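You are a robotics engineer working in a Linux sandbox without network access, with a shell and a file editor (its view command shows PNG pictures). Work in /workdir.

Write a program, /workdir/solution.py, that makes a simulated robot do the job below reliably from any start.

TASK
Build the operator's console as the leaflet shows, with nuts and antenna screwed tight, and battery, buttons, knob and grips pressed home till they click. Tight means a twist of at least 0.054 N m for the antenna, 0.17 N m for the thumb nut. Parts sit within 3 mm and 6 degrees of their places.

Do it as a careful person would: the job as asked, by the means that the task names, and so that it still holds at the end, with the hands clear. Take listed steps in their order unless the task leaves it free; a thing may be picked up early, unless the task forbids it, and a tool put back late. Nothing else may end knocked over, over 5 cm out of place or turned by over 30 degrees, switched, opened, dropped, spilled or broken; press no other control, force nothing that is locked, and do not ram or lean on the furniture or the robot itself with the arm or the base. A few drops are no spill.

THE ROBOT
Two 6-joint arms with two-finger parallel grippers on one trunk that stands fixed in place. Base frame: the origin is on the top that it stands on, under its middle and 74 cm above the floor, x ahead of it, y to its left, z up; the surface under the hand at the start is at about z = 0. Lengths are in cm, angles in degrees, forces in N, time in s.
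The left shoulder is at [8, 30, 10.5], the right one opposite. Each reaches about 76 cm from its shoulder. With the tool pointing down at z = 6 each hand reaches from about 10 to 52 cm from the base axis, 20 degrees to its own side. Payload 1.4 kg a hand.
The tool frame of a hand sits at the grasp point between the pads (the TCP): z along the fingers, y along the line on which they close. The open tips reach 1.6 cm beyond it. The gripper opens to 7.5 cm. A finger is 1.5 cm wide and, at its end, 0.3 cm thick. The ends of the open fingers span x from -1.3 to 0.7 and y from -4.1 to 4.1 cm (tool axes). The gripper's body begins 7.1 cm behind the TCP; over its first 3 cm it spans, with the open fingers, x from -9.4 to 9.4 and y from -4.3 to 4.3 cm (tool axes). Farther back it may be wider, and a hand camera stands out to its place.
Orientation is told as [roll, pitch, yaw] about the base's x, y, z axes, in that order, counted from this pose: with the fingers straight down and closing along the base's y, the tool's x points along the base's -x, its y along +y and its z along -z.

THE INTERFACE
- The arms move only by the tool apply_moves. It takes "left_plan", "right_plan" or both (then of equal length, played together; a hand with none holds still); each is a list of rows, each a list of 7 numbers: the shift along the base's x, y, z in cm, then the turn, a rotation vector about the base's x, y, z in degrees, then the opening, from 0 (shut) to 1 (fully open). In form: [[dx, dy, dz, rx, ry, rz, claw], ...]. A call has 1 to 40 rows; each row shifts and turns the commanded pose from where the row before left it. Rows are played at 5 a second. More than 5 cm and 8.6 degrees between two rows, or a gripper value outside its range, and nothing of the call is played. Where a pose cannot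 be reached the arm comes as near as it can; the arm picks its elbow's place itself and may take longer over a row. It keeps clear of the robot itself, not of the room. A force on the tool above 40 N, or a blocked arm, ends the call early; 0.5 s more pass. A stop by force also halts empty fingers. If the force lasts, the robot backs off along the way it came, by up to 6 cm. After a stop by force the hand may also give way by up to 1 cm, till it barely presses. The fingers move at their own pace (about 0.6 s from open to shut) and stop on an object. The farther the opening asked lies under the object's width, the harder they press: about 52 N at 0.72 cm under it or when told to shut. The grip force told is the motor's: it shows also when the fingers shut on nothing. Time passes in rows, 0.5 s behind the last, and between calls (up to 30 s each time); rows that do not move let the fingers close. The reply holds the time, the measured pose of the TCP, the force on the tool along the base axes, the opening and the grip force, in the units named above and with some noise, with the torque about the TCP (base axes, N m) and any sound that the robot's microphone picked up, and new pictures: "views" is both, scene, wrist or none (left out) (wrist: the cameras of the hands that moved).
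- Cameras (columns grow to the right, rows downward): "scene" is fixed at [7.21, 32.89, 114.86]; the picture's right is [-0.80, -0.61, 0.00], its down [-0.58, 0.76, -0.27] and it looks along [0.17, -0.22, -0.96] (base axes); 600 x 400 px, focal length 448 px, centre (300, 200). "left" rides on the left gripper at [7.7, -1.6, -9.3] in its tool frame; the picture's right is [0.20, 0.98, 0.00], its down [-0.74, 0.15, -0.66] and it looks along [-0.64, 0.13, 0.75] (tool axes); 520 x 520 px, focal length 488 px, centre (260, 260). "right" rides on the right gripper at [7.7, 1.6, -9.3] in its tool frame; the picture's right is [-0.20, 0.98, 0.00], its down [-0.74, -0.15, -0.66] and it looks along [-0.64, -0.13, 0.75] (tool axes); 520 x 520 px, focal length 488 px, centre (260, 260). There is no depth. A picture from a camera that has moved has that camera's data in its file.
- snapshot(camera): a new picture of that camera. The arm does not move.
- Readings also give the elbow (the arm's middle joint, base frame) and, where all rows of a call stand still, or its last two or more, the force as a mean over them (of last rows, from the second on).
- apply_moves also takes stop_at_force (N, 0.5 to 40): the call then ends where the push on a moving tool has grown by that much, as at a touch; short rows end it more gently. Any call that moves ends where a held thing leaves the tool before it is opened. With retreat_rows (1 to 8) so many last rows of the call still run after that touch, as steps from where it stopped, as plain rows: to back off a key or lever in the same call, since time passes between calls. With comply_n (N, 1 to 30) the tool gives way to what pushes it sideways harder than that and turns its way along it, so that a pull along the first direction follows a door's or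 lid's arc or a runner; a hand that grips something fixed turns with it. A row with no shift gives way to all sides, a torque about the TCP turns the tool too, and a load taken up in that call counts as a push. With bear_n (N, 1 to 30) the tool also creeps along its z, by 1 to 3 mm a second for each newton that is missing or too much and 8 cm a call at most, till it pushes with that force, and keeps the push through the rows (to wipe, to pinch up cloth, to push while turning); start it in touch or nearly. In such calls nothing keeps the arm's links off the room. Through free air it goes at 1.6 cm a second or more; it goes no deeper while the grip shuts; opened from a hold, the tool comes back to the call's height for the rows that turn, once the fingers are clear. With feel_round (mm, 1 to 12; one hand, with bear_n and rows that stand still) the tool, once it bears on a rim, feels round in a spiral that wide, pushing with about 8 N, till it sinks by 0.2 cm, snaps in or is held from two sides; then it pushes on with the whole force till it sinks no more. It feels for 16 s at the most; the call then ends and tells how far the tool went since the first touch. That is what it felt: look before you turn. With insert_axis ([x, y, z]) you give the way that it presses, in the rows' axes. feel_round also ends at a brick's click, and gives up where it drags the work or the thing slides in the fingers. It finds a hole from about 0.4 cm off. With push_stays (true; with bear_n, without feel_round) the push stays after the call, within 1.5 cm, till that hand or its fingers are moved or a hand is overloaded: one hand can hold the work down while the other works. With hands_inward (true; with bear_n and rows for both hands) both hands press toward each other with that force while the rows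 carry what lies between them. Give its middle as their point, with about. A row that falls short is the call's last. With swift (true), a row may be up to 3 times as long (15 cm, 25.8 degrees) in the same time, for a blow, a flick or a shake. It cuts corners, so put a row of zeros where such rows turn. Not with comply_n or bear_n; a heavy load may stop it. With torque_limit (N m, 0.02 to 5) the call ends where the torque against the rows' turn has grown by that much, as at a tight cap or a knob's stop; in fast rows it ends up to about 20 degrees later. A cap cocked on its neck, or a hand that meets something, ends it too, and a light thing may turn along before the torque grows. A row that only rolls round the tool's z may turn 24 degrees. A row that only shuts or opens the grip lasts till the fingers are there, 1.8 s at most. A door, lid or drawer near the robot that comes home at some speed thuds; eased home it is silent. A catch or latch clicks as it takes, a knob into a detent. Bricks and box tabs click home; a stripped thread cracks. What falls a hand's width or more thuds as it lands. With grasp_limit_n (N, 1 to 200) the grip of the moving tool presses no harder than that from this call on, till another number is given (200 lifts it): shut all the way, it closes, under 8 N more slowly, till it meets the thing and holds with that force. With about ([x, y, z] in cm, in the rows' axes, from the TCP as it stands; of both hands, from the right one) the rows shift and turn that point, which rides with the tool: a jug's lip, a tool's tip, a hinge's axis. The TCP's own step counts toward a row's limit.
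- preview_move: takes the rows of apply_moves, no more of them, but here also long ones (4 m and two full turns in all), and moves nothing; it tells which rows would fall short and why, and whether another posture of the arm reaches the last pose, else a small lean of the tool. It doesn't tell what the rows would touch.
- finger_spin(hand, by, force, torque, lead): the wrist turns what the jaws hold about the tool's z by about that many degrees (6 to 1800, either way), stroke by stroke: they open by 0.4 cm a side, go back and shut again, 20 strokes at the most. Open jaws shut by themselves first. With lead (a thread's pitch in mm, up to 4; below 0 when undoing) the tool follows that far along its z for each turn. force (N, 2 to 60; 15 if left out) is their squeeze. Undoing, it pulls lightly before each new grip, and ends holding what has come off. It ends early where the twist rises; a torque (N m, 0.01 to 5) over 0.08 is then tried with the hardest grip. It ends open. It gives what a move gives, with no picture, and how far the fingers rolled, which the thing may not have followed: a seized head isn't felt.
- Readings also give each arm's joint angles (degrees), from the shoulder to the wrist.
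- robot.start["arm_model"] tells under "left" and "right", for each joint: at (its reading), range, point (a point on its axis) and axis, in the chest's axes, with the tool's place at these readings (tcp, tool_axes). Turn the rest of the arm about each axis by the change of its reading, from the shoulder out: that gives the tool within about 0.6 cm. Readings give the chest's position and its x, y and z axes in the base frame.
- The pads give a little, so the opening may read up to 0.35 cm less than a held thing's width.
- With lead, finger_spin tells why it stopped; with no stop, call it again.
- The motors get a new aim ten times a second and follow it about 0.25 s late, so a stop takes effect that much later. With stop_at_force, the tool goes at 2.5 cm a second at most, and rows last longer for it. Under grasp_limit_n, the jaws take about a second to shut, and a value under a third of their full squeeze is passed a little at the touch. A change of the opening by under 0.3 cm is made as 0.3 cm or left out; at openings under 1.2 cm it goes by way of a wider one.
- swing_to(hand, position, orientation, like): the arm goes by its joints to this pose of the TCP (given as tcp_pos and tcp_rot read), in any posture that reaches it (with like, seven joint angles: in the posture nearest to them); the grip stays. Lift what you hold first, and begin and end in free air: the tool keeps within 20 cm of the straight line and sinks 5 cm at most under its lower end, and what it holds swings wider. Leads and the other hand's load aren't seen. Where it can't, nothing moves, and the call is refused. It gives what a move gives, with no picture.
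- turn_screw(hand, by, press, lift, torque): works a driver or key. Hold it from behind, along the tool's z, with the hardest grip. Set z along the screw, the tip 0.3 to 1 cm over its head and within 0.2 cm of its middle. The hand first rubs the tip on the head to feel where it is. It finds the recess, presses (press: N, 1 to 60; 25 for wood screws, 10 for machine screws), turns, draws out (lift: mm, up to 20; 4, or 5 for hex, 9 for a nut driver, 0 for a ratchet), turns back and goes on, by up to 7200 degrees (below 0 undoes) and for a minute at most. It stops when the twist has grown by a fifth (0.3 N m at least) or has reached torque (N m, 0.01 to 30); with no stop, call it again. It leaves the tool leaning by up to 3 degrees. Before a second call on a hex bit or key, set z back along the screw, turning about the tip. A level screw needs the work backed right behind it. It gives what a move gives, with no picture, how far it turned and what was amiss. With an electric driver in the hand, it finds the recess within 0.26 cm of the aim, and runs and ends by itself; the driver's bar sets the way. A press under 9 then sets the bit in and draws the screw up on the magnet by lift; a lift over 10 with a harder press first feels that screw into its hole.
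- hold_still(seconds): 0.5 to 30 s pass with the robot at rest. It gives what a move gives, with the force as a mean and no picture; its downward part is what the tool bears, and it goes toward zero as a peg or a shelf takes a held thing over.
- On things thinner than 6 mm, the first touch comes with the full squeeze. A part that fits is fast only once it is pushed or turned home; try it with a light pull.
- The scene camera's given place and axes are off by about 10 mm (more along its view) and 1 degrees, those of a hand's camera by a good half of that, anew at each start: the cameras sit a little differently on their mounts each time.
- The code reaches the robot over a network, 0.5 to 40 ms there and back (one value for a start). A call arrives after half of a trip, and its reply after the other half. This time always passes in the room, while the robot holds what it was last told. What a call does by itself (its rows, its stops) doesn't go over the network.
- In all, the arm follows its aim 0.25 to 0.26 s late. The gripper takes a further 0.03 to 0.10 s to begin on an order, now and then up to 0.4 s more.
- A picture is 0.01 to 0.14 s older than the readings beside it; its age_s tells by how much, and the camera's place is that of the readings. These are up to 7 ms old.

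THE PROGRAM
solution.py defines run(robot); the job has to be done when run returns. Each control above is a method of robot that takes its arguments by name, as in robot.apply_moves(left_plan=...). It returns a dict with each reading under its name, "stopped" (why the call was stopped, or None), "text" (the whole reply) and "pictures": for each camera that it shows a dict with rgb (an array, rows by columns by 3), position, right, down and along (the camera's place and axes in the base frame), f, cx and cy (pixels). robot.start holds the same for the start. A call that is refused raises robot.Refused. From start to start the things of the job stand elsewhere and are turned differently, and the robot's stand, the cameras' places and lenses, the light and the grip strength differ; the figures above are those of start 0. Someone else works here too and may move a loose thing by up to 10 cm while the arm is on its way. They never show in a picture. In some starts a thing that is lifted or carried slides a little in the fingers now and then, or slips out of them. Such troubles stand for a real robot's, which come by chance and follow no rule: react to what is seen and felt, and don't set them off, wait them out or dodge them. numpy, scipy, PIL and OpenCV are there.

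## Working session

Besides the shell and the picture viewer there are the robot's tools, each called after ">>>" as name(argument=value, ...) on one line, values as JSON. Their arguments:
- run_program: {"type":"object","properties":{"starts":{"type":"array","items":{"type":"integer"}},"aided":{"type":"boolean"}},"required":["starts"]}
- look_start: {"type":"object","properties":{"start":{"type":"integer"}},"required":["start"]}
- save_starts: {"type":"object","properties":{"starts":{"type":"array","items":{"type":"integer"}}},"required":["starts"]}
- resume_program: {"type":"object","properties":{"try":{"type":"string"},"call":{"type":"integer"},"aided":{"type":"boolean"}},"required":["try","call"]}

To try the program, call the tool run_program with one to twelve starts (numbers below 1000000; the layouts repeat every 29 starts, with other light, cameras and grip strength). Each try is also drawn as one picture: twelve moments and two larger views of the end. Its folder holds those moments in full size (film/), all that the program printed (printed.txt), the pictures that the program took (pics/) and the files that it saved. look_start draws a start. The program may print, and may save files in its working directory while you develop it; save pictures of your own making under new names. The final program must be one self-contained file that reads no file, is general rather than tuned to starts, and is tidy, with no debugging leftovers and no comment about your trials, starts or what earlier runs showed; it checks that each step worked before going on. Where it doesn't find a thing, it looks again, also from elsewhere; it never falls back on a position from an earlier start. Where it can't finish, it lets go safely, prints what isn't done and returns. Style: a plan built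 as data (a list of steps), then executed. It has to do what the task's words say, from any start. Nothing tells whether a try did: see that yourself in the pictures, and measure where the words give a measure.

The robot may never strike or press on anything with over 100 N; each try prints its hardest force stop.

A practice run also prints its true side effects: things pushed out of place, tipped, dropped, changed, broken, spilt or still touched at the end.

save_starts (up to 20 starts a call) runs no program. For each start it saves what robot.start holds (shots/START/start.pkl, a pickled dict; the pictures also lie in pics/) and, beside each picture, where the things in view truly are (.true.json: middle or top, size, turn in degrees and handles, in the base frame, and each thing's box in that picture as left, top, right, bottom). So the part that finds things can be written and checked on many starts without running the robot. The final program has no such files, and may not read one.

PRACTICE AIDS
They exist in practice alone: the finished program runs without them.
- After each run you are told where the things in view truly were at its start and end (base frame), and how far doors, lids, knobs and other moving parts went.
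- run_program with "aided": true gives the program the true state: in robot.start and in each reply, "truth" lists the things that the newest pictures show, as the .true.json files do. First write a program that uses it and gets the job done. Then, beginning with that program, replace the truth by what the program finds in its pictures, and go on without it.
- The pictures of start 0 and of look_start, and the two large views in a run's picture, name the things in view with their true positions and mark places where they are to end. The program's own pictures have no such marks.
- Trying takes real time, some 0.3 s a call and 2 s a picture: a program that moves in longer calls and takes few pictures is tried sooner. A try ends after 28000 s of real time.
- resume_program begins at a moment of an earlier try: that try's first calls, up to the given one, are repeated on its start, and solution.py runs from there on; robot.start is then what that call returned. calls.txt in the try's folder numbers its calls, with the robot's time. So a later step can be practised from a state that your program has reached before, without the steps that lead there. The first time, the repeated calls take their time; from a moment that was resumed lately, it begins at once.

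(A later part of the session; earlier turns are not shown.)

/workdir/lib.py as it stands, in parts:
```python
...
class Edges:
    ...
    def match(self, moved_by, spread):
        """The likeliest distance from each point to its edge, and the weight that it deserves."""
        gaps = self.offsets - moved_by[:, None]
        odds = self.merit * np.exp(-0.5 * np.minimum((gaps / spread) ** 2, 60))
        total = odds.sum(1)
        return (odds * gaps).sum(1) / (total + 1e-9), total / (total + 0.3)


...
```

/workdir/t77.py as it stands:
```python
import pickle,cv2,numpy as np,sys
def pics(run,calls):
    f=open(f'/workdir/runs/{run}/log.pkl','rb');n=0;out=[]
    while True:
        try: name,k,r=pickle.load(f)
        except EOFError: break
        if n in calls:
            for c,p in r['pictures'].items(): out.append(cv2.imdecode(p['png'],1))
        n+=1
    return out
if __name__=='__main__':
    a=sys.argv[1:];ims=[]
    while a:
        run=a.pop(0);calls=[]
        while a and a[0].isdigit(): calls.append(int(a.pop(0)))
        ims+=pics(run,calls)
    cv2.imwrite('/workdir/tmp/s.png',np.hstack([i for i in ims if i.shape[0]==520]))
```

```bash
cd /workdir; awk '/CHECKPOINT 8 /,0' runs/042_start21/notes.txt | grep -v "late\|blob" | grep -E "antenna|PLAN|home|trim|settle|TROUBLE|LOOK|GRIP|TEXT|STOPPED" | sed 's/  */ /g' | cut -c1-175 | head -64
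```

```text
[811 1459s] PLAN antenna 4.62 right [ 34.11 -41.87] lean [-0. -0.] None 1.80
[812 1465s] track antenna 0.00 edges 0.77 like 0.49 surprise 2.90 share 1.00 bare 0.11 [ 0.05 0.13 -0.02] True
[812 1465s] LOOK right [ 34.47 -42.68 8.75] seen ['antenna']
[812 1465s] home 8.42 over 6.55 tilt 13.34
[814 1467s] track antenna 0.00 edges 0.70 like 0.47 surprise 1.51 share 1.00 bare 0.04 [0.04 0.07 0.02] True
[814 1467s] LOOK right [ 34.6 -42.66 2.82] seen ['antenna']
[814 1467s] home 7.96 over 0.62 tilt 1.53
[815 1469s] trim [-3.75 7.61 -0. ]
[816 1470s] trim [ 5.42 1.26 -0. ]
[817 1472s] trim [ 4.71 1.65 -0. ]
[818 1473s] trim [ 2.75 2.72 -0. ]
[820 1475s] track antenna 0.00 edges 0.76 like 0.45 surprise 9.58 share 1.00 bare 0.16 [ 0.16 -0.08 0.03] True
[820 1475s] LOOK right [ 33.99 -42.18 3.13] seen ['antenna']
[820 1475s] home 4.54 over 0.93 tilt 3.61
[820 1475s] trim [ 4.22 1.68 -0. ]
[821 1477s] trim [ 2.93 0.66 -0. ]
[822 1478s] trim [ 3.02 0.62 -0. ]
[823 1480s] trim [ 2.26 0.74 -0. ]
[825 1481s] track antenna 0.00 edges 0.76 like 0.43 surprise 2.39 share 1.00 bare 0.07 [ 0.07 -0.04 0.03] True
[825 1481s] LOOK right [ 34.34 -42.17 3.69] seen ['antenna']
[825 1481s] home 2.08 over 1.49 tilt 4.31
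[826 1483s] trim [-4.96 3.71 -0. ]
[827 1485s] trim [ 4.33 -2.09 -0. ]
[828 1486s] trim [ 4.07 -1.93 -0. ]
[829 1488s] trim [ 2.46 -0.98 -0. ]
[831 1489s] track antenna 0.00 edges 0.75 like 0.47 surprise 1.92 share 1.00 bare 0.06 [ 0.07 -0.01 0.02] True
[831 1489s] LOOK right [ 34.18 -41.96 2.84] seen ['antenna']
[831 1489s] home 1.45 over 0.64 tilt 2.79
[831 1489s] trim [ 1.45 -0.12 -0. ]
[832 1491s] trim [ 1.67 0.04 -0. ]
[833 1492s] trim [ 2.23 -0.21 -0. ]
[834 1494s] trim [ 2.18 -0.55 -0. ]
[836 1496s] track antenna 0.00 edges 0.78 like 0.46 surprise 1.26 share 1.00 bare 0.03 [ 0.04 -0.02 0.01] True
[836 1496s] LOOK right [ 34.41 -42.19 3.3 ] seen ['antenna']
[836 1496s] home 1.46 over 1.10 tilt 3.63
[837 1497s] trim [ 0.12 1.41 -0. ]
[838 1498s] trim [ 2.35 -0.71 -0. ]
[839 1500s] trim [ 0.85 0.18 -0. ]
[840 1502s] trim [ 2.82 -0.19 -0. ]
[842 1503s] track antenna 0.00 edges 0.73 like 0.53 surprise 2.24 share 1.00 bare 0.02 [ 0.04 0.01 -0.03] True
[842 1503s] LOOK right [ 34.13 -41.96 2.59] seen ['antenna']
[842 1503s] home 1.85 over 0.39 tilt 5.68
[842 1503s] trim [ 1.85 -0.02 -0. ]
[843 1505s] trim [ 1.4 0.27 -0. ]
[844 1506s] trim [ 2.21 -0.81 -0. ]
[845 1508s] trim [ 1.15 -0.17 -0. ]
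[847 1510s] track antenna 0.00 edges 0.76 like 0.44 surprise 1.67 share 1.00 bare 0.04 [ 0.05 -0.04 0.01] True
[847 1510s] LOOK right [ 34.35 -42.08 3.17] seen ['antenna', 'dust boot']
[848 1512s] settle -0.34
[850 1514s] settle 0.21
[851 1516s] settle -0.31
[853 1519s] settle 0.34
[854 1520s] settle -0.28
[854 1520s] track antenna 0.00 edges 0.66 like 0.52 surprise 4.27 share 1.00 bare 0.07 [-0.03 0.11 0. ] True
[854 1520s] LOOK right [ 34.6 -42.28 1.94] seen ['antenna']
[854 1520s] TROUBLE the fingers are not round the middle of the antenna
[857 1523s] track antenna 0.00 edges 0.00 like 0.01 surprise 0.00 share 1.00 bare 1.00 [0. 0. 0.] False
[857 1523s] track antenna 0.70 edges 0.11 like 0.05 surprise 5.35 share 1.00 bare 1.00 [ 1.5 -1. 0.07] False
[857 1523s] LOOK right [ 35.52 -42.37 9.18] seen []
[859 1531s] LOOK left [30.77 10.63 22.63] seen ['face panel', 'thumb nut', 'white button', 'circuit board', 'joystick module']
[860 1534s] LOOK left [10.1 10.15 23.03] seen ['face panel', 'case', 'dust boot', 'white button']
[861 1537s] LOOK left [41.78 13.6 21.71] seen ['face panel', 'thumb nut', 'dial knob', 'circuit board']
[862 1540s] LOOK left [45.59 28.05 23. ] seen ['face panel']
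[863 1542s] LOOK left [31.75 26.9 23.05] seen ['face panel', 'case', 'ball grip', 'white button']
```

View /workdir/runs/042_start17/film.png

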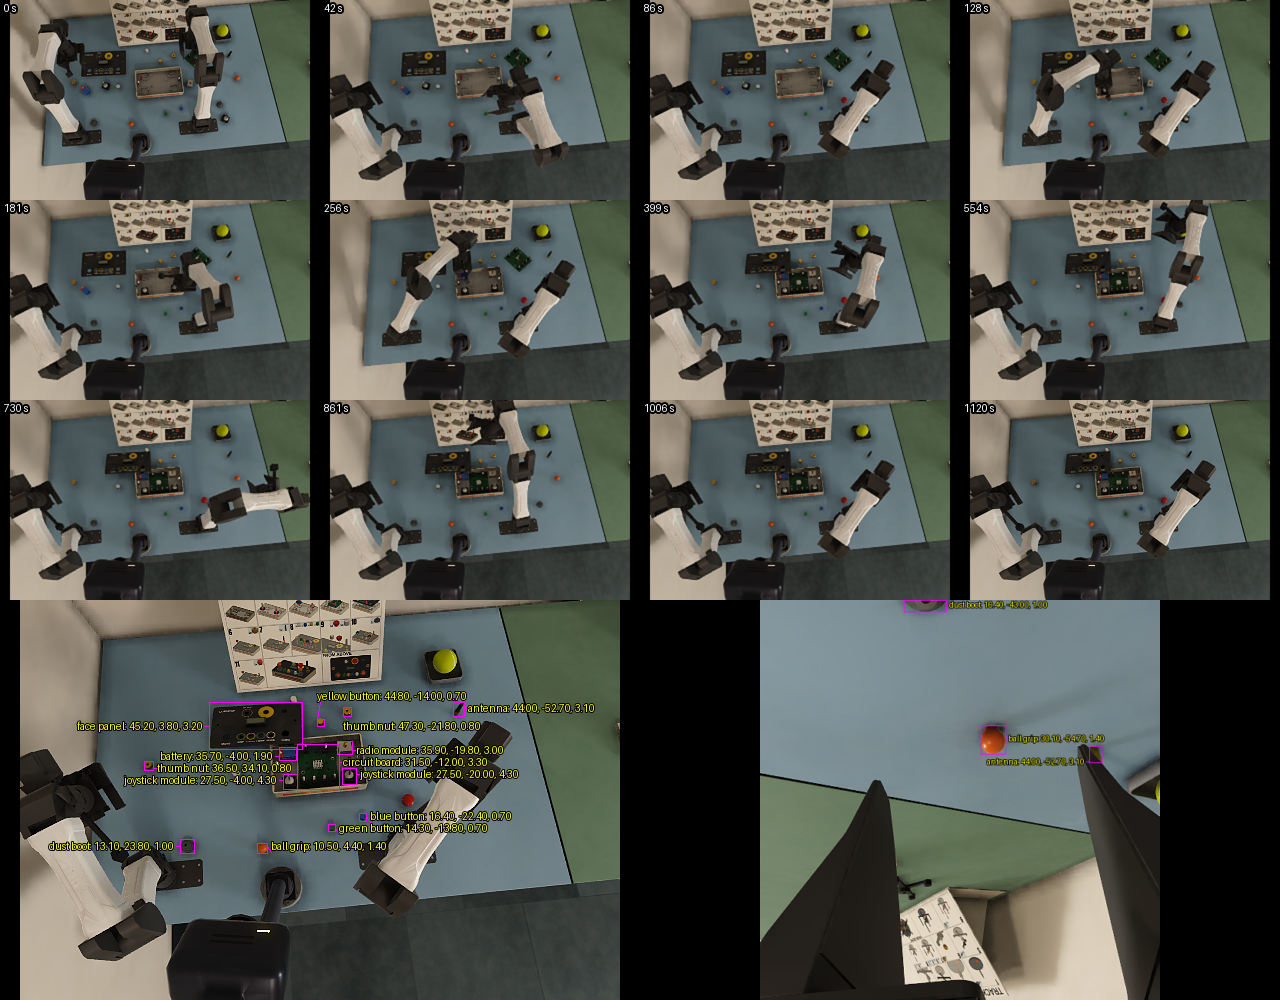

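```bash
cd /workdir; awk '/CHECKPOINT 8 /,0' runs/042_start21/notes.txt | grep -E "late|trim|settle|home" | sed 's/  */ /g' | cut -c1-120 | head -48; awk '/CHECKPOINT 8 /,0' runs/042_start21/notes.txt | grep -v "late\|blob" | awk -F'[[ ]' '$2>=879 && $2<=944' | grep -E "antenna|PLAN|TROUBLE|GRIP|TEXT|STOPPED" | sed 's/  */ /g' | cut -c1-150 | grep -v "LOOK\|held" | head -50
```

```text
[812 1465s] late [ 0.1 -0. 2.35 0.89 1.62 0.54] way [-1 1 1 -1 -1 1]
[812 1465s] home 8.42 over 6.55 tilt 13.34
[813 1467s] late [ 0. -1.73 2.46 1.27 1.49 -0. ] way [ 0 1 1 -1 -1 -1]
[814 1467s] home 7.96 over 0.62 tilt 1.53
[815 1469s] late [0. 1.89 2.48 1.09 1.46 0.62] way [ 0 -1 1 -1 -1 1]
[815 1469s] trim [-3.75 7.61 -0. ]
[816 1470s] late [ 0. 0. -0. -0.89 1.24 -0. ] way [ 0 0 0 1 -1 0]
[816 1470s] trim [ 5.42 1.26 -0. ]
[817 1472s] late [ 0. -0. 0. 0.9 1.23 0. ] way [ 0 0 0 -1 -1 0]
[817 1472s] trim [ 4.71 1.65 -0. ]
[818 1473s] late [0. 0. 0. 0.65 1.21 0. ] way [ 0 0 0 -1 -1 0]
[818 1473s] trim [ 2.75 2.72 -0. ]
[819 1475s] late [ 0. -0. 0. 0.97 1.13 0. ] way [ 0 0 0 -1 -1 0]
[820 1475s] home 4.54 over 0.93 tilt 3.61
[820 1475s] trim [ 4.22 1.68 -0. ]
[821 1477s] late [0. 0. 0. 0.8 0.65 0. ] way [ 0 0 0 -1 -1 0]
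[821 1477s] trim [ 2.93 0.66 -0. ]
[822 1478s] late [ 0. -0. 0. 0.64 0.67 0. ] way [ 0 0 0 -1 -1 0]
[822 1478s] trim [ 3.02 0.62 -0. ]
[823 1480s] late [ 0. -0. 0. 0.99 0.58 0. ] way [ 0 0 0 -1 -1 0]
[823 1480s] trim [ 2.26 0.74 -0. ]
[824 1481s] late [ 0. -0. 0. 0.78 0.58 0. ] way [ 0 0 0 -1 -1 0]
[825 1481s] home 2.08 over 1.49 tilt 4.31
[826 1483s] late [ 0. -1.97 2.08 0.82 0.15 0.43] way [ 0 1 1 -1 -1 1]
[826 1483s] trim [-4.96 3.71 -0. ]
[827 1485s] late [ 0. -0. 0. -1.22 0.13 0. ] way [ 0 0 0 1 -1 0]
[827 1485s] trim [ 4.33 -2.09 -0. ]
[828 1486s] late [ 0. -0. 0. 1.08 0. 0. ] way [ 0 0 0 -1 0 0]
[828 1486s] trim [ 4.07 -1.93 -0. ]
[829 1488s] late [0. 0. 0. 0.71 0. 0. ] way [ 0 0 0 -1 0 0]
[829 1488s] trim [ 2.46 -0.98 -0. ]
[830 1489s] late [ 0. -0. 0. 0.8 0. 0. ] way [ 0 0 0 -1 0 0]
[831 1489s] home 1.45 over 0.64 tilt 2.79
[831 1489s] trim [ 1.45 -0.12 -0. ]
[832 1491s] late [ 0. -0. 0. 0.59 0.29 0. ] way [ 0 0 0 -1 -1 0]
[832 1491s] trim [ 1.67 0.04 -0. ]
[833 1492s] late [ 0. -0. 0. 0.91 0.31 0. ] way [ 0 0 0 -1 -1 0]
[833 1492s] trim [ 2.23 -0.21 -0. ]
[834 1494s] late [0. 0. 0. 0.7 0.21 0. ] way [ 0 0 0 -1 -1 0]
[834 1494s] trim [ 2.18 -0.55 -0. ]
[835 1496s] late [ 0. -0. 0. 0.57 0.49 0. ] way [ 0 0 0 -1 -1 0]
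[836 1496s] home 1.46 over 1.10 tilt 3.63
[837 1497s] late [ 0. -1.49 0. 0. 0. 0. ] way [0 1 0 0 0 0]
[837 1497s] trim [ 0.12 1.41 -0. ]
[838 1498s] late [ 0. -0. 0. -1.1 0.19 0. ] way [ 0 0 0 1 -1 0]
[838 1498s] trim [ 2.35 -0.71 -0. ]
[839 1500s] late [ 0. -0. 0. 0.86 0.19 0. ] way [ 0 0 0 -1 -1 0]
[839 1500s] trim [ 0.85 0.18 -0. ]
[879 1599s] track antenna 0.00 edges 0.74 like 0.70 surprise 2.58 share 1.00 bare 0.06 [ 0.01 -0.01 -0.09] True
[879 1599s] INSPECT antenna [ 37.9 -43.98 -36.19] r1 tilt 93 yaw -33 [21. 28. 42.] opp 11 r0 tilt 0 yaw -108 [1. 2. 0.] opp 2
[879 1599s] TRUTH left antenna [ 37.6 -44.6 0.6] -157.00 tilt 93 foot [-0.3, 1.5]
[879 1599s] TRUTH right antenna [ 37.6 -44.6 0.6] -157.00 tilt 93 foot [-0.3, 1.5]
[879 1599s] PLAN antenna 44.45 right [ 35.04 -42.75] lean [85. -0.] [ 43. -34.69] 1.80
[880 1605s] track antenna 0.00 edges 0.74 like 0.73 surprise 6.89 share 1.00 bare 0.07 [ 0.08 -0. -0.15] True
[882 1608s] track antenna 0.00 edges 0.65 like 0.61 surprise 3.21 share 1.00 bare 0.04 [ 0.21 -0.03 0.07] True
[886 1612s] track antenna 0.00 edges 0.64 like 0.61 surprise 3.18 share 1.00 bare 0.01 [ 0.23 -0.04 0.01] True
[887 1614s] track antenna 0.00 edges 0.61 like 0.58 surprise 2.48 share 1.00 bare 0.01 [ 0.19 -0.02 0.05] True
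[889 1615s] track antenna 0.15 edges 0.65 like 0.62 surprise 1.48 share 0.96 bare 0.03 [0.28 0.01 0.08] True
[889 1615s] GRIP antenna right opening 0.95 pad in part [-0.5 0.02 4.69] off [-0.07 0.02 -0.2 -0.25 -0.86 0.42]
[896 1633s] FOUND antenna [ 45.75 -31.67 50.06] False
[896 1633s] track antenna 0.00 edges 0.72 like 0.69 surprise 3.78 share 1.00 bare 0.01 [-0.08 0.15 -0. ] True
[897 1636s] track antenna 0.00 edges 0.85 like 0.76 surprise 6.27 share 1.00 bare 0.03 [-0.3 0.12 -0.03] True
[898 1640s] track antenna 0.00 edges 0.65 like 0.66 surprise 3.51 share 1.00 bare 0.01 [-0.15 0.04 0. ] True
[899 1646s] track antenna 0.00 edges 0.69 like 0.70 surprise 7.05 share 1.00 bare 0.04 [ 0.19 -0.01 0.04] True
[899 1646s] INSPECT antenna [ 45.69 -31.67 50.7 ] r1 tilt 93 yaw 51 [61. 30. 35.] opp 11 r0 tilt 0 yaw -168 [2. 0. 4.] opp 6
[899 1646s] TRUTH left antenna [ 37.6 -44.6 0.6] -157.00 tilt 93 foot [-0.3, 1.5]
[899 1646s] TRUTH right antenna [ 45.6 -31.9 0.6] -47.00 tilt 93 foot [-0.4, 1.7]
[899 1646s] PLAN antenna 44.91 right [ 43.73 -34.06] lean [85. -0.] [ 43. -36.69] 1.80
[900 1651s] track antenna 0.00 edges 0.94 like 0.80 surprise 4.26 share 0.90 bare 0.16 [0.02 0.21 0.02] True
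[902 1653s] track antenna 0.00 edges 0.69 like 0.65 surprise 5.74 share 1.00 bare 0.02 [-0.01 -0.05 -0.15] True
[906 1658s] track antenna 0.00 edges 0.67 like 0.61 surprise 2.84 share 1.00 bare 0.01 [-0.04 0.03 -0.07] True
[907 1659s] track antenna 0.00 edges 0.68 like 0.60 surprise 2.81 share 1.00 bare 0.01 [ 0.06 -0.03 -0.01] True
[909 1660s] track antenna 0.15 edges 0.63 like 0.63 surprise 1.21 share 0.96 bare 0.03 [ 0.23 -0.01 0. ] True
[909 1660s] GRIP antenna right opening 0.95 pad in part [-0.35 0.03 4.47] off [ 0.11 0.04 -0.03 0.36 0.71 0.31]
[916 1678s] FOUND antenna [ 44.77 -39.8 -56.48] False
[916 1678s] track antenna 0.00 edges 0.61 like 0.50 surprise 6.88 share 1.00 bare 0.07 [ 0.24 0.57 -0.04] True
[917 1681s] track antenna 0.00 edges 0.50 like 0.50 surprise 2.99 share 1.00 bare 0.03 [-0.47 0.04 0.05] True
[918 1684s] track antenna 0.00 edges 0.39 like 0.52 surprise 2.31 share 1.00 bare 0.20 [ 0.22 -0.31 0.01] True
[919 1692s] track antenna 0.00 edges 0.81 like 0.67 surprise 15.80 share 1.00 bare 0.28 [ 0.19 -0.24 -0.03] True
[919 1692s] INSPECT antenna [ 45.24 -39.49 -55.91] r1 tilt 93 yaw -54 [14. 32. 50.] opp 8 r0 tilt 0 yaw -108 [3. 1. 0.] opp 3
[919 1692s] TRUTH left antenna [ 37.6 -44.6 0.6] -157.00 tilt 93 foot [-0.3, 1.5]
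[919 1692s] TRUTH right antenna [ 44.7 -39.9 0.6] -155.00 tilt 93 foot [-0.4, 1.7]
[919 1692s] PLAN antenna 51.43 right [ 43.32 -37.03] lean [87. -0.] [ 43. -34.31] 1.80
[920 1699s] track antenna 0.00 edges 0.80 like 0.68 surprise 4.05 share 0.75 bare 0.02 [ 0.03 -0.19 0.09] True
[922 1702s] track antenna 0.00 edges 0.57 like 0.53 surprise 5.04 share 1.00 bare 0.01 [-0.04 0.04 -0.15] True
[924 1704s] track antenna 0.00 edges 0.56 like 0.53 surprise 4.29 share 1.00 bare 0.00 [-0.04 0.03 -0.11] True
[925 1705s] track antenna 0.00 edges 0.55 like 0.47 surprise 3.98 share 1.00 bare 0.00 [-0.08 0.03 -0.09] True
[927 1706s] track antenna 0.15 edges 0.65 like 0.51 surprise 2.70 share 0.96 bare 0.00 [ 0.02 -0.1 -0.1 ] True
[927 1706s] GRIP antenna right opening 0.95 pad in part [-0.14 0.03 4.63] off [-0.04 0.03 0.11 0.08 0.4 -0.47]
[934 1722s] FOUND antenna [ 45.37 -36.73 -40.2 ] False
[934 1722s] track antenna 0.00 edges 0.41 like 0.56 surprise 0.06 share 1.00 bare 0.07 [-0.03 0.28 -0.09] True
[935 1725s] track antenna 0.00 edges 0.67 like 0.46 surprise 8.01 share 1.00 bare 0.00 [-0.39 0.57 0.08] True
[936 1728s] track antenna 0.00 edges 0.69 like 0.69 surprise 29.04 share 1.00 bare 0.20 [ 0.22 -0.42 0.23] True
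[937 1736s] track antenna 0.00 edges 0.75 like 0.67 surprise 5.04 share 1.00 bare 0.12 [-0.04 -0.3 0.02] True
[937 1736s] INSPECT antenna [ 45.67 -36.27 -44.02] r1 tilt 93 yaw -38 [24. 30. 42.] opp 9 r0 tilt 0 yaw -179 [1. 5. 0.] opp 6
[937 1736s] TRUTH left antenna [ 37.6 -44.6 0.6] -157.00 tilt 93 foot [-0.3, 1.5]
[937 1736s] TRUTH right antenna [ 45.3 -36.9 0.6] -138.00 tilt 93 foot [-0.4, 1.7]
[937 1736s] PLAN antenna 69.39 right [ 43.13 -34.57] lean [71. -0.] [ 43. -31.5] 1.80
```

```bash
cd /workdir; cat sheet.py | head -20; python t77.py 042_start21 847 854 857 894 897 938
```

```text
import sys,cv2,numpy as np,glob
# sheet.py RUN scale n1 n2 ... [RUN2 n...] : overlay pictures side by side
run=sys.argv[1];ims=[]
sc=float(sys.argv[2])
for n in sys.argv[3:]:
    if 'start' in n: run=n;continue
    im=cv2.imread((f'/workdir/scratch/{run[2:]}' if run[:2]=='s/' else f'/workdir/runs/{run}')+f'/looks/{int(n):04d}.jpg')
    if im is None: print('no',n);continue
    im=cv2.resize(im,None,fx=sc,fy=sc,interpolation=cv2.INTER_AREA);cv2.putText(im,n,(5,20),0,.7,(255,255,255),2);ims.append(im)
k=min(len(ims),int(1600/ims[0].shape[1]))
while len(ims)%k: ims.append(ims[0]*0)
cv2.imwrite('/workdir/tmp/s.png',np.vstack([np.hstack(ims[i:i+k]) for i in range(0,len(ims),k)]))
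```

```bash
cd /workdir; cat > t84.py <<'E'
import glob,re,numpy as np,sys
for d in sorted(glob.glob(f'runs/{sys.argv[1]}_start*')):
    out=[];A=[]
    for l in open(d+'/notes.txt'):
        m=re.match(r'\[(\d+) \d+s\]\s+late \[(.*)\] way \[(.*)\]',l)
        if m:
            v=np.array(m.group(2).split(),float);w=np.array(m.group(3).split(),int)
            if abs(v[2])>0 : A.append((int(m.group(1)),np.abs(v[[0,2,3,4]]).max(),*(v*w)))
    A=np.array(A);big=A[A[:,1]>1.6]
    print(d[5:],len(A),'pct',np.percentile(A[:,1],[50,90,97]).round(2),'big at',big[:,0].astype(int).tolist()[:40])
E
python t84.py 042; grep -E "DRIFT|STOPPED|REFUSED|TEXT" runs/042_start*/notes.txt | cut -c1-170 | sed 's/runs.042_//; s/.notes.txt//' | head -30
```

```text
042_start10 499 pct [0.31 0.64 1.05] big at [133, 387, 654, 870, 900, 1033]
042_start12 455 pct [0.28 0.56 0.77] big at []
042_start13 480 pct [0.25 0.51 0.72] big at []
042_start15 495 pct [0.29 0.91 1.79] big at [37, 160, 167, 168, 209, 295, 297, 318, 770, 771, 775, 941, 1027, 1060, 1061, 1074, 1086, 1100, 1214]
042_start17 277 pct [0.3  0.82 1.6 ] big at [198, 207, 209, 210, 213, 258, 282, 354]
042_start18 477 pct [0.25 0.45 0.63] big at []
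042_start21 464 pct [0.44 1.28 2.03] big at [174, 189, 195, 197, 220, 258, 274, 277, 283, 328, 622, 638, 654, 655, 656, 675, 692, 709, 733, 734, 735, 757, 758, 759, 760, 783, 784, 785, 786, 812, 813, 815, 826, 856]
042_start23 465 pct [0.26 0.55 0.76] big at [3]
042_start25 459 pct [0.28 0.59 0.84] big at [398, 848]
042_start6 499 pct [0.3  0.56 0.92] big at [68, 958]
042_start8 464 pct [0.48 1.45 1.77] big at [398, 399, 411, 437, 525, 759, 801, 802, 804, 826, 855, 866, 884, 904, 970, 978, 979, 1067, 1129, 1170, 1196]
042_start9 485 pct [0.27 0.5  0.77] big at [146, 257]
start10:[129 267s] TEXT apply_moves ['heard: snap']
start10:[792 1309s] TEXT apply_moves ['heard: snap']
start10:[826 1367s] TEXT apply_moves ['heard: snap']
start10:[855 1410s] TEXT apply_moves ['heard: snap']
start10:[896 1487s] TEXT apply_moves ['heard: snap']
start10:[924 1537s] TEXT apply_moves ['heard: snap']
start10:[947 1574s] TEXT apply_moves ['heard: snap']
start10:[1053 1734s] TEXT apply_moves ['heard: snap']
start10:[1081 1781s] TEXT apply_moves ['heard: snap']
start12:[149 284s] TEXT apply_moves ['heard: snap']
start12:[686 1200s] TEXT apply_moves ['heard: snap']
start12:[713 1244s] TEXT apply_moves ['heard: snap']
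start12:[737 1278s] TEXT apply_moves ['heard: snap']
start12:[761 1316s] TEXT apply_moves ['heard: snap']
start12:[795 1390s] TEXT apply_moves ['heard: snap']
start12:[825 1438s] TEXT apply_moves ['heard: snap']
start12:[946 1609s] TEXT apply_moves ['heard: snap']
start12:[976 1656s] TEXT apply_moves ['heard: snap']
start13:[151 337s] TEXT apply_moves ['heard: snap']
start13:[717 1251s] TEXT apply_moves ['heard: snap']
start13:[758 1309s] TEXT apply_moves ['heard: snap']
start13:[792 1363s] TEXT apply_moves ['heard: snap']
start13:[827 1418s] TEXT apply_moves ['heard: snap']
start13:[860 1437s] STOPPED ["row 5 (row 5: the arm would meet the robot's body; short by 1.0 cm and 0.0 degrees)"]
start13:[942 1532s] TEXT apply_moves ['heard: snap']
start13:[972 1579s] TEXT apply_moves ['heard: snap']
start13:[1117 1721s] TEXT apply_moves ['heard: snap']
start13:[1205 1787s] TEXT apply_moves ['heard: snap']
start15:[5 17s] DRIFT [-0.41  0.28 -0.24  0.33 -0.37  3.79]
start15:[45 115s] TEXT apply_moves ['stopped in row 5 (left hand): the held thing left the tool; the commanded pose is now the measured one']
```

```bash
cd /workdir; grep -E "^\[(938|944|939) " runs/042_start21/notes.txt | cut -c1-190; python sheet.py 042_start21 0.75 854 857 938 937; ls runs/042_start21/ | tr '\n' ' '; sed -n 1,200p src/c_vision.py | grep -n "class Sight" 
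```

```text
[938 1743s]     late [ 0.03 -0.46  0.11  0.11 -0.29 -0.24] way [-1  1  1 -1 -1  1]
[938 1743s]   track ball in its dish 0.00 edges 0.63 like 0.53 surprise 0.25 share 0.77 bare 0.02 [-0.06  0.22  0.06] True
[938 1743s]  blob 5466 [ 46.22 -37.08] [('antenna', '0.56 0.87 0.48'), ('antenna', '0.16 0.35 0.85'), ('antenna', '0.14 0.25 0.65')]
[938 1743s]  blob 4914 [ 51.52 -70.94] []
[938 1743s] LOOK right [ 46.51 -37.08   8.1 ] seen ['ball in its dish']
[938 1743s] TROUBLE the antenna is not where it was
[939 1746s]     late [ 0.    0.18  0.2  -0.09  0.   -0.  ] way [ 0  1 -1  1  0  0]
[939 1746s]   track ball in its dish 0.00 edges 0.64 like 0.63 surprise 0.46 share 0.95 bare 0.03 [-0.03  0.22  0.23] True
[939 1746s]  blob 13797 [ 52.95 -74.93] [('dust boot', '0.12 0.60 0.54'), ('dial knob', '0.00 0.00 0.48'), ('white button', '0.00 0.00 0.34')]
[939 1746s]  blob 477 [ 47.75 -38.46] [('antenna', '0.61 0.80 0.08'), ('antenna', '0.57 0.82 0.06'), ('antenna', '0.53 0.80 0.09')]
[939 1746s] LOOK right [ 46.39 -37.06  14.63] seen ['ball in its dish']
[944 1771s]     late [-0.06 -0.69  0.33  0.28 -0.42  0.07] way [-1  1  1 -1 -1  1]
[944 1771s]   track ball in its dish 0.00 edges 0.62 like 0.52 surprise 0.32 share 0.76 bare 0.04 [0.08 0.25 0.09] True
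[944 1771s]  blob 5665 [ 46.28 -36.97] [('antenna', '0.62 0.88 0.49'), ('antenna', '0.19 0.31 0.47'), ('antenna', '0.17 0.36 0.85')]
[944 1771s]  blob 5014 [ 49.54 -70.72] []
[944 1771s]  blob 264 [ 58.44 -35.29] []
[944 1771s]  blob 125 [ 55.96 -35.82] []
[944 1771s] LOOK right [ 46.68 -37.01   8.01] seen ['ball in its dish']
[944 1771s] TROUBLE the antenna is not where it was
calls.txt ck00.pkl ck01.pkl ck02.pkl ck03.pkl ck04.pkl ck05.pkl ck06.pkl ck07.pkl ck08.pkl film film.png log.pkl looks looks.pkl notes.txt pics printed.txt solution.py 179:class Sight:
```

View /workdir/tmp/s.png

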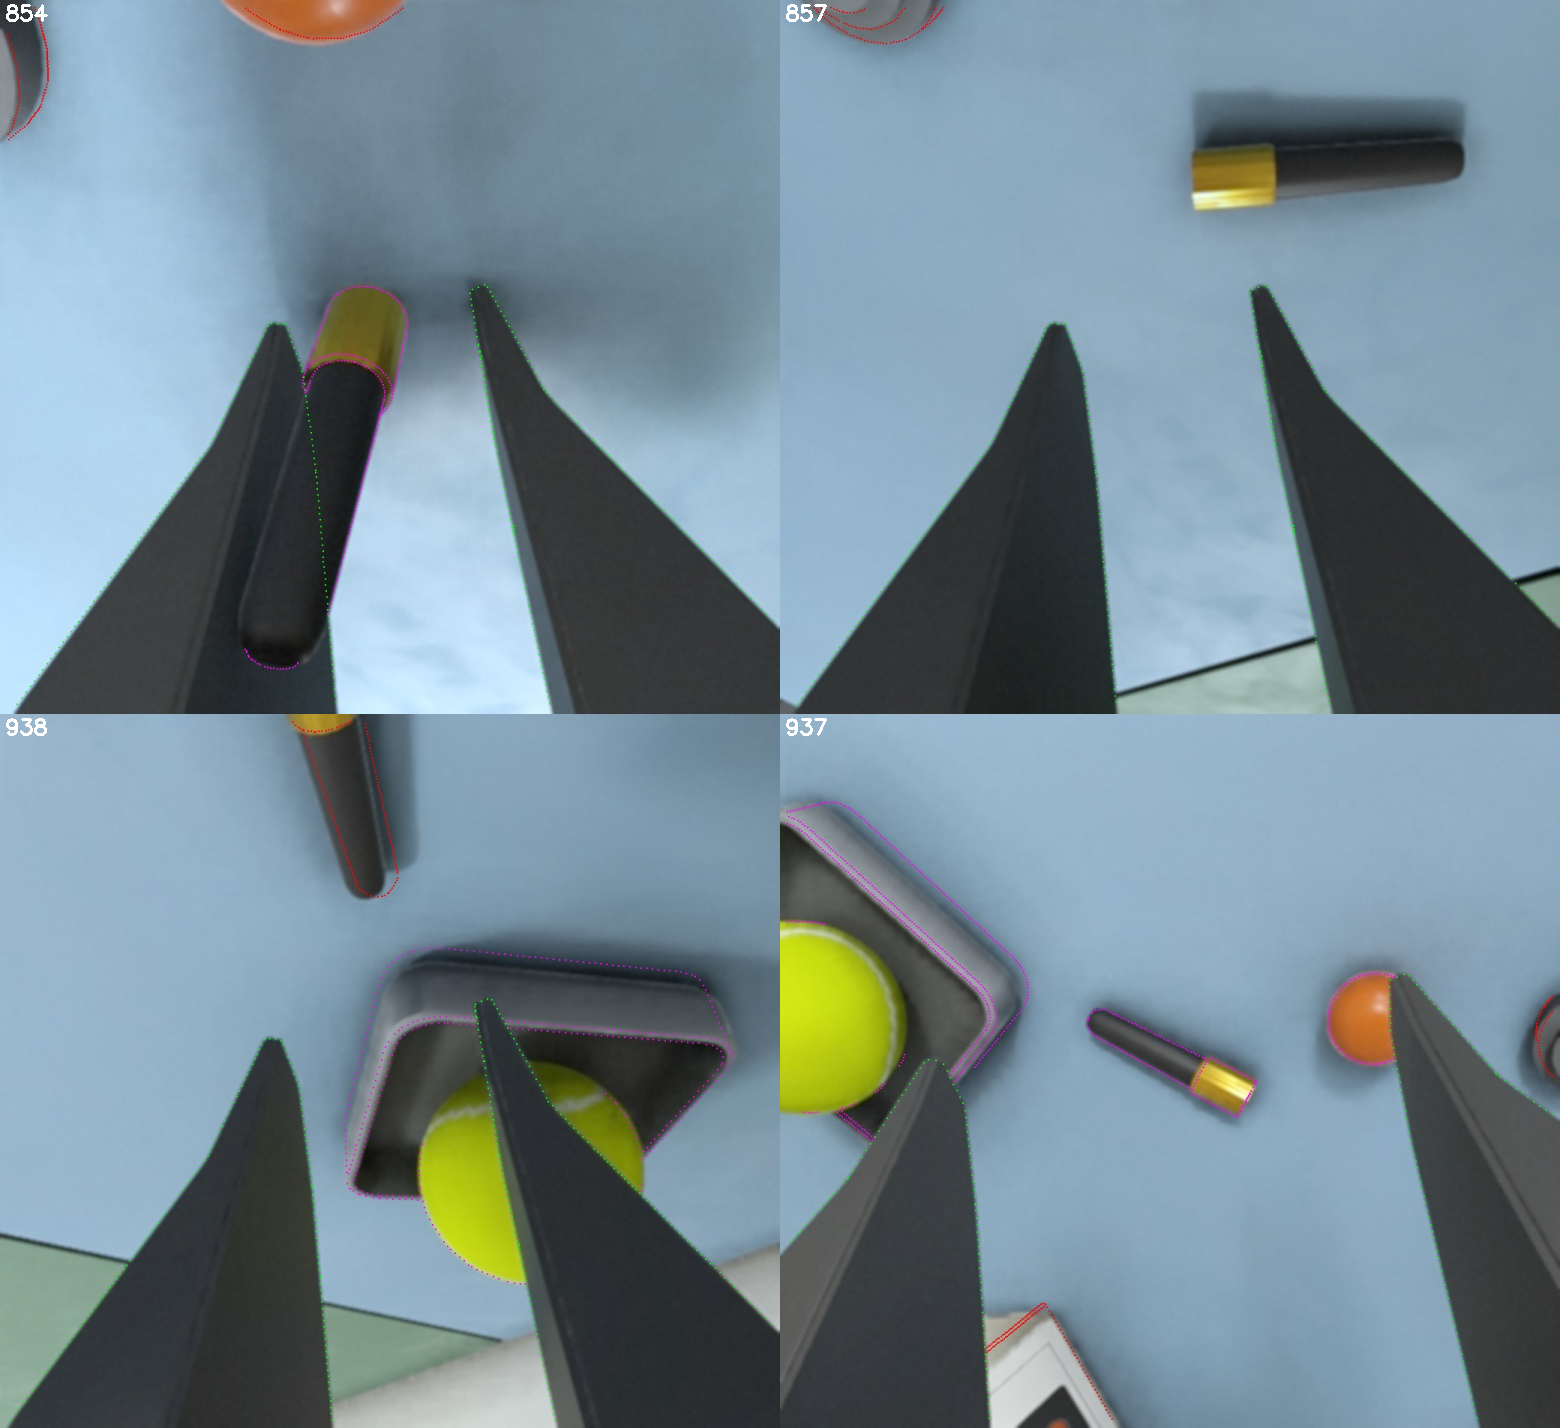

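```bash
cd /workdir; cat src/c_vision.py
```

```text
# ----------------------------------------------------------------------------------------------
# Vision: the edges that a shape should show are matched to those of a picture
# ----------------------------------------------------------------------------------------------

def hue(colours):
    """Two measures of tint and one of brightness."""
    colours = np.asarray(colours, np.float32)
    logs = np.log(colours + 0.3 * colours.mean(-1, keepdims=True) + 6)
    return np.stack([logs[..., 0] - logs[..., 1], logs[..., 2] - logs[..., 1], logs.mean(-1)], -1)


def likeness(seen, expected):
    seen, expected = hue(seen), hue(expected)
    tint = 0.085 + 0.24 * np.linalg.norm(expected[..., :2], axis=-1)
    gaps = seen - expected
    return np.exp(-0.5 * ((gaps[..., :2] ** 2).sum(-1) / tint ** 2 + (gaps[..., 2] / 0.6) ** 2))


def balance(pixels, gains):
    """The gain that gives the table, the bluest large area, its own colour; gains keeps those of earlier pictures."""
    red, blue, light = (hue(pixels * np.median(gains, axis=0)) - hue(TABLE)).T
    table = (np.abs(blue - red - 0.08) < 0.2) & (np.abs(blue + red) < 0.16) & (light > -0.7)
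    if table.mean() > 0.06:
        table &= blue - red > np.quantile((blue - red)[table], 0.8) - 0.1
        gains.append(TABLE / np.median(pixels[table], axis=0))
    return np.float32(gains[-1])


class Picture:
    """A hand camera's picture, balanced on the table's colour. The rows that show the gripper's body are cut off."""

    def __init__(self, data, gains):
        self.smooth = cv2.GaussianBlur(np.asarray(data["rgb"], np.float32)[:-44], (0, 0), 0.7)
        self.smooth *= balance(self.smooth[::4, ::4].reshape(-1, 3), gains)
        self.focal = float(data["f"])
        self.centre = np.array([data["cx"], data["cy"]], float) - 0.5
        self.size = np.array(self.smooth.shape[1::-1])
        self.up = -UP
        self.hand = []

    def project(self, points):
        return self.centre + self.focal * points[..., :2] / np.maximum(points[..., 2:], 0.5)

    def rays(self, pixels):
        pixels = np.asarray(pixels, float)
        return np.concatenate([(pixels - self.centre) / self.focal, np.ones(pixels.shape[:-1] + (1,))], -1)

    def inside(self, pixels, border=4):
        return ((pixels > border) & (pixels < self.size - 1 - border)).all(-1)

    def sample(self, pixels):
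        grid = np.ascontiguousarray(pixels, np.float32)
        return cv2.remap(self.smooth, grid, None, cv2.INTER_LINEAR, borderMode=cv2.BORDER_REPLICATE)

    @cached_property
    def bare(self):
        """Where the picture shows the table, lit or in shadow."""
        tints = hue(cv2.GaussianBlur(self.smooth, (0, 0), 1.2)) - hue(TABLE)
        return (np.linalg.norm(tints[..., :2], axis=-1) < 0.095) & (np.abs(tints[..., 2] + 0.2) < 0.8)

    @cached_property
    def slopes(self):
        half = cv2.pyrDown(self.smooth)
        both = np.dstack([cv2.Sobel(half, cv2.CV_32F, *order, scale=1 / 8) for order in ((1, 0), (0, 1))])
        return np.pad(both / (np.linalg.norm(both, axis=2, keepdims=True) + 4), ((64, 64), (64, 64), (0, 0)))

    def frames(self, shape, frame):
        """The corners of the box in which a shape appears, or None where it is out of view."""
        points = carry(frame, shape.corners)
        flat = self.project(points[points[:, 2] > 2])
        if len(flat) and (flat.max(0) > 0).all() and (flat.min(0) < self.size).all():
            return flat.min(0), flat.max(0)
        return None

    def cover(self, bodies):
        mask = np.zeros(self.size[::-1], np.uint8)
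        for shape, frame in bodies:
            for rings, _ in shape.solids:
                flat = np.clip(self.project(carry(frame, rings.reshape(-1, 3))), -5000, 5000)
                cv2.fillConvexPoly(mask, cv2.convexHull(flat.round().astype(np.int32)), 1)
        return mask

    def cast(self, bodies, pixels):
        """Depth, colour, shading and body number of what (shape, pose) pairs would show at the pixels."""
        depth, owner = np.full(len(pixels), np.inf), np.full(len(pixels), -1)
        colour, shade = np.tile(np.array(TABLE, float), (len(pixels), 1)), np.full((len(pixels), 1), 0.8)
        rays = self.rays(pixels)
        for number, (shape, frame) in enumerate(bodies):
            flat = self.project(carry(frame, shape.corners))
            starts = [span[0] for span in shape.spans]
            low, high = np.minimum.reduceat(flat, starts), np.maximum.reduceat(flat, starts)
            near = ((pixels[:, 0] >= low[:, :1]) & (pixels[:, 0] <= high[:, :1])
                    & (pixels[:, 1] >= low[:, 1:]) & (pixels[:, 1] <= high[:, 1:]))
            normals = shape.normals @ frame[:3, :3].T
            offsets = shape.offsets + normals @ frame[:3, 3]
            light = 0.72 + 0.28 * normals @ self.up
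            for solid in np.flatnonzero(near.any(1)):
                _, first, last = shape.spans[solid]
                chosen = np.flatnonzero(near[solid])
                slope = rays[chosen] @ normals[first:last].T
                reach = offsets[first:last] / np.where(slope == 0, 1e-12, slope)
                entries = np.where(slope < 0, reach, 0.0)
                face, entry = entries.argmax(1), entries.max(1)
                hit = (entry < np.where(slope >= 0, reach, np.inf).min(1)) & (entry < depth[chosen]) & (entry > 0)
                chosen = chosen[hit]
                depth[chosen], owner[chosen], shade[chosen, 0] = entry[hit], number, light[first + face[hit]]
                colour[chosen] = np.where(shade[chosen] > 0.84, shape.sheens[solid], shape.colours[solid])
        return depth, colour, shade, owner


class Edges:
    """Points on the visible edges of a shape, each with the change of colour to expect across it."""

    def __init__(self, picture, shape, frame, others=(), most=700):
        facing = shape.normals @ inv(frame)[:3, 3] > shape.offsets
        one, two = facing[shape.edges[:, 2]], facing[shape.edges[:, 3]]
        ends = shape.edges[(one ^ two) | (shape.sharp & one), :2]
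        corners = carry(frame, shape.corners)
        ends = ends[(corners[ends, 2] > 2).all(1)]
        flat = picture.project(corners)
        along = flat[ends[:, 1]] - flat[ends[:, 0]]
        lengths = np.linalg.norm(along, axis=1)
        total = np.r_[0, np.cumsum(lengths)]
        marks = np.arange(1.0, total[-1], np.clip(total[-1] / (3 * most), 2.0, 8.0))
        which = np.searchsorted(total, marks) - 1
        share = ((marks - total[which]) / lengths[which])[:, None]
        ends, across = ends[which], unit(along[which]) @ [[0, 1], [-1, 0]]
        points = corners[ends[:, 0]] * (1 - share) + corners[ends[:, 1]] * share
        pixels = picture.project(points)
        keep = np.flatnonzero(picture.inside(pixels))
        probes = pixels[keep] + across[keep] * np.array([0, 0.8, -0.8])[:, None, None]
        depth, colour, shade, _ = picture.cast([(shape, frame), *others, *picture.hand], probes.reshape(-1, 2))
        depth, (_, one, two) = depth.reshape(3, -1), (colour * shade).reshape(3, -1, 3)
        sides = np.array([one - two, 0.6 * one - two, one - 0.6 * two, 0.33 * one - two, one - 0.33 * two]).transpose(1, 0, 2)
        strength = np.linalg.norm(one - two, axis=1)
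        painted = np.linalg.norm(np.subtract(*colour.reshape(3, -1, 3)[1:]), axis=1) > 0
        sides[~painted] = sides[~painted, :1]
        good = np.flatnonzero((depth[0] > points[keep, 2] - 0.08) & (strength > 14)
                              & (depth[1:].min(0) > points[keep, 2] - 0.6))
        good = good[::len(good) // most + 1]
        keep = keep[good]
        self.picture, self.ends, self.share, self.across = picture, ends[keep], share[keep], across[keep]
        self.local, self.pixels = carry(inv(frame), points[keep]), pixels[keep]
        self.contrasts, self.strength, self.trust = unit(sides[good]), strength[good], 0.3 + 0.7 * painted[good]

    def __len__(self):
        return len(self.pixels)

    def scan(self, reach):
        """Finds the picture's edges of the expected colour change within reach pixels of each point."""
        steps = np.arange(-reach - 1.5, reach + 1.6, 0.5)
        line = self.pixels[:, None] + steps[:, None] * self.across[:, None]
        side = (self.across @ [[0, 1], [-1, 0]])[:, None]
        profile = (self.picture.sample(line + side) + self.picture.sample(line - side)) / 2
        slope = profile[:, 2:] - profile[:, :-2]
        response = (slope @ self.contrasts.swapaxes(1, 2) * [1, 0.8, 0.8, 0.7, 0.7]).max(-1).clip(0)
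        response = response ** 3 / ((slope ** 2).sum(-1) + 1e-6)
        left, middle, right = response[:, :-2], response[:, 1:-1], response[:, 2:]
        peak = (middle > left) & (middle >= right) & (middle > 1.5)
        self.offsets = steps[2:-2] + np.where(peak, (left - right) / (4 * (left + right - 2 * middle) - 1e-9), 0)
        self.merit = peak * middle ** 2 / (middle ** 2 + (2.5 + 0.04 * self.strength[:, None]) ** 2)

    def shift(self, frame):
        """How far each point lies across its edge at this pose, and how that changes with a small step."""
        points = carry(frame, self.local)
        moved_by = ((self.picture.project(points) - self.pixels) * self.across).sum(1)
        pull = np.c_[self.across, -(self.across * points[:, :2]).sum(1) / points[:, 2]]
        pull = (pull * self.picture.focal / points[:, 2:]) @ frame[:3, :3]
        return moved_by, np.c_[pull, np.radians(np.cross(self.local, pull))]

    def match(self, moved_by, spread):
        """The likeliest distance from each point to its edge, and the weight that it deserves."""
        gaps = self.offsets - moved_by[:, None]
        odds = self.merit * np.exp(-0.5 * np.minimum((gaps / spread) ** 2, 60))
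        total = odds.sum(1)
        return (odds * gaps).sum(1) / (total + 1e-9), total / (total + 0.3)


class Sight:
    """How much of a shape should be in view, and whether its colours or those of the table are there."""

    def __init__(self, picture, shape, frame, others=()):
        self.share = self.area = self.likeness = self.bare = self.alone = 0.0
        box = picture.frames(shape, frame)
        if box is None:
            return
        low, high = np.maximum(box[0] - 5, -300), np.minimum(box[1] + 5, picture.size + 300)
        grid = low + (high - low) * (np.indices((26, 26)).reshape(2, -1).T + 0.5) / 26
        depth, colour, shade, owner = picture.cast([(shape, frame)], grid)
        free = picture.inside(grid, 1) & (picture.cast([*others, *picture.hand], grid)[0] >= depth)
        shown, beside = free & (owner == 0), free & (owner < 0)
        if shown.any():
            bare = picture.bare[tuple(np.clip(grid, 0, picture.size - 1).astype(int).T[::-1])]
            self.share, self.area = shown.sum() / (owner == 0).sum(), shown.mean() * np.prod(high - low)
            self.likeness = float(likeness(picture.sample(grid[None, shown])[0], (colour * shade)[shown]).mean())
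            self.bare, self.alone = bare[shown].mean(), bare[beside].sum() / max(beside.sum(), 1)


def fit(picture, shape, guess, doubt, others=(), start=None, reach=8):
    """Refines a pose in the camera's frame; doubt is the covariance of the guess, in the shape's axes.

    Returns the pose, the share of the expected edges that were found, and the information gained.
    """
    frame, prior = guess if start is None else start, np.linalg.inv(doubt)
    score, gained = 0.0, np.zeros((6, 6))
    for spreads in (np.geomspace(reach / 1.8, 1.2, 10), [1.3, 1.0, 0.8, 0.8, 0.7, 0.7]):
        edges = Edges(picture, shape, frame, others)
        if len(edges) < 12:
            return frame, 0.0, np.zeros((6, 6))
        edges.scan(np.ceil(2 * spreads[0]))
        for spread in spreads:
            moved_by, slopes = edges.shift(frame)
            gaps, weights = edges.match(moved_by, spread)
            weighted = slopes.T * weights * edges.trust / (spread ** 2 * (1.5 + len(edges) / 100))
            gained = weighted @ slopes
            step = np.linalg.solve(gained + prior, weighted @ gaps - prior @ step_of(inv(guess) @ frame))
            frame = frame @ nudge(step)
        found = weights * np.exp(-0.5 * (gaps / 0.9) ** 2)
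        score = 1.35 * np.average(found, weights=np.minimum(edges.strength, 80) * edges.trust)
    return frame, score, gained


def slide(picture, shape, frame, reach, deep=0.0, others=()):
    """Shifts a pose by up to reach pixels across the line of sight and deep cm along it, to where it matches best."""
    edges = Edges(picture, shape, frame, others, most=160)
    if len(edges) < 12:
        return frame, 0.0
    span, middle = int(min(reach / 2 + 1, 63)), carry(frame, edges.local.mean(0))
    wanted = (edges.across[:, :, None] * edges.contrasts[:, :1]).reshape(-1, 6)
    wanted = (wanted * np.sqrt(edges.trust[:, None])).astype(np.float32)
    count = int(deep / norm(middle) * norm(edges.pixels.std(0)) / 3 + 0.5)
    results = []
    for depth in np.arange(-count, count + 1) * deep / (count + 0.5):
        trial = pose(unit(middle) * depth) @ frame
        pixels = np.clip(picture.project(carry(trial, edges.local)), 0, picture.size - 1)
        votes = np.zeros((2 * span + 1, 2 * span + 1), np.float32)
        for (column, row), change in zip(np.round(pixels / 2).astype(int) + 64, wanted):
            window = picture.slopes[row - span:row + span + 1, column - span:column + span + 1]
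            votes += np.maximum(window @ change, 0) ** 2
        row, column = np.unravel_index(votes.argmax(), votes.shape)
        target = picture.rays(picture.project(middle) + 2.0 * np.array([column - span, row - span]))
        swing = np.degrees(np.cross(unit(middle), unit(target)))
        results.append((pose(axes=turn(swing)) @ trial, votes.max() / (edges.trust.sum() + 10)))
    return max(results, key=lambda result: result[1])
```

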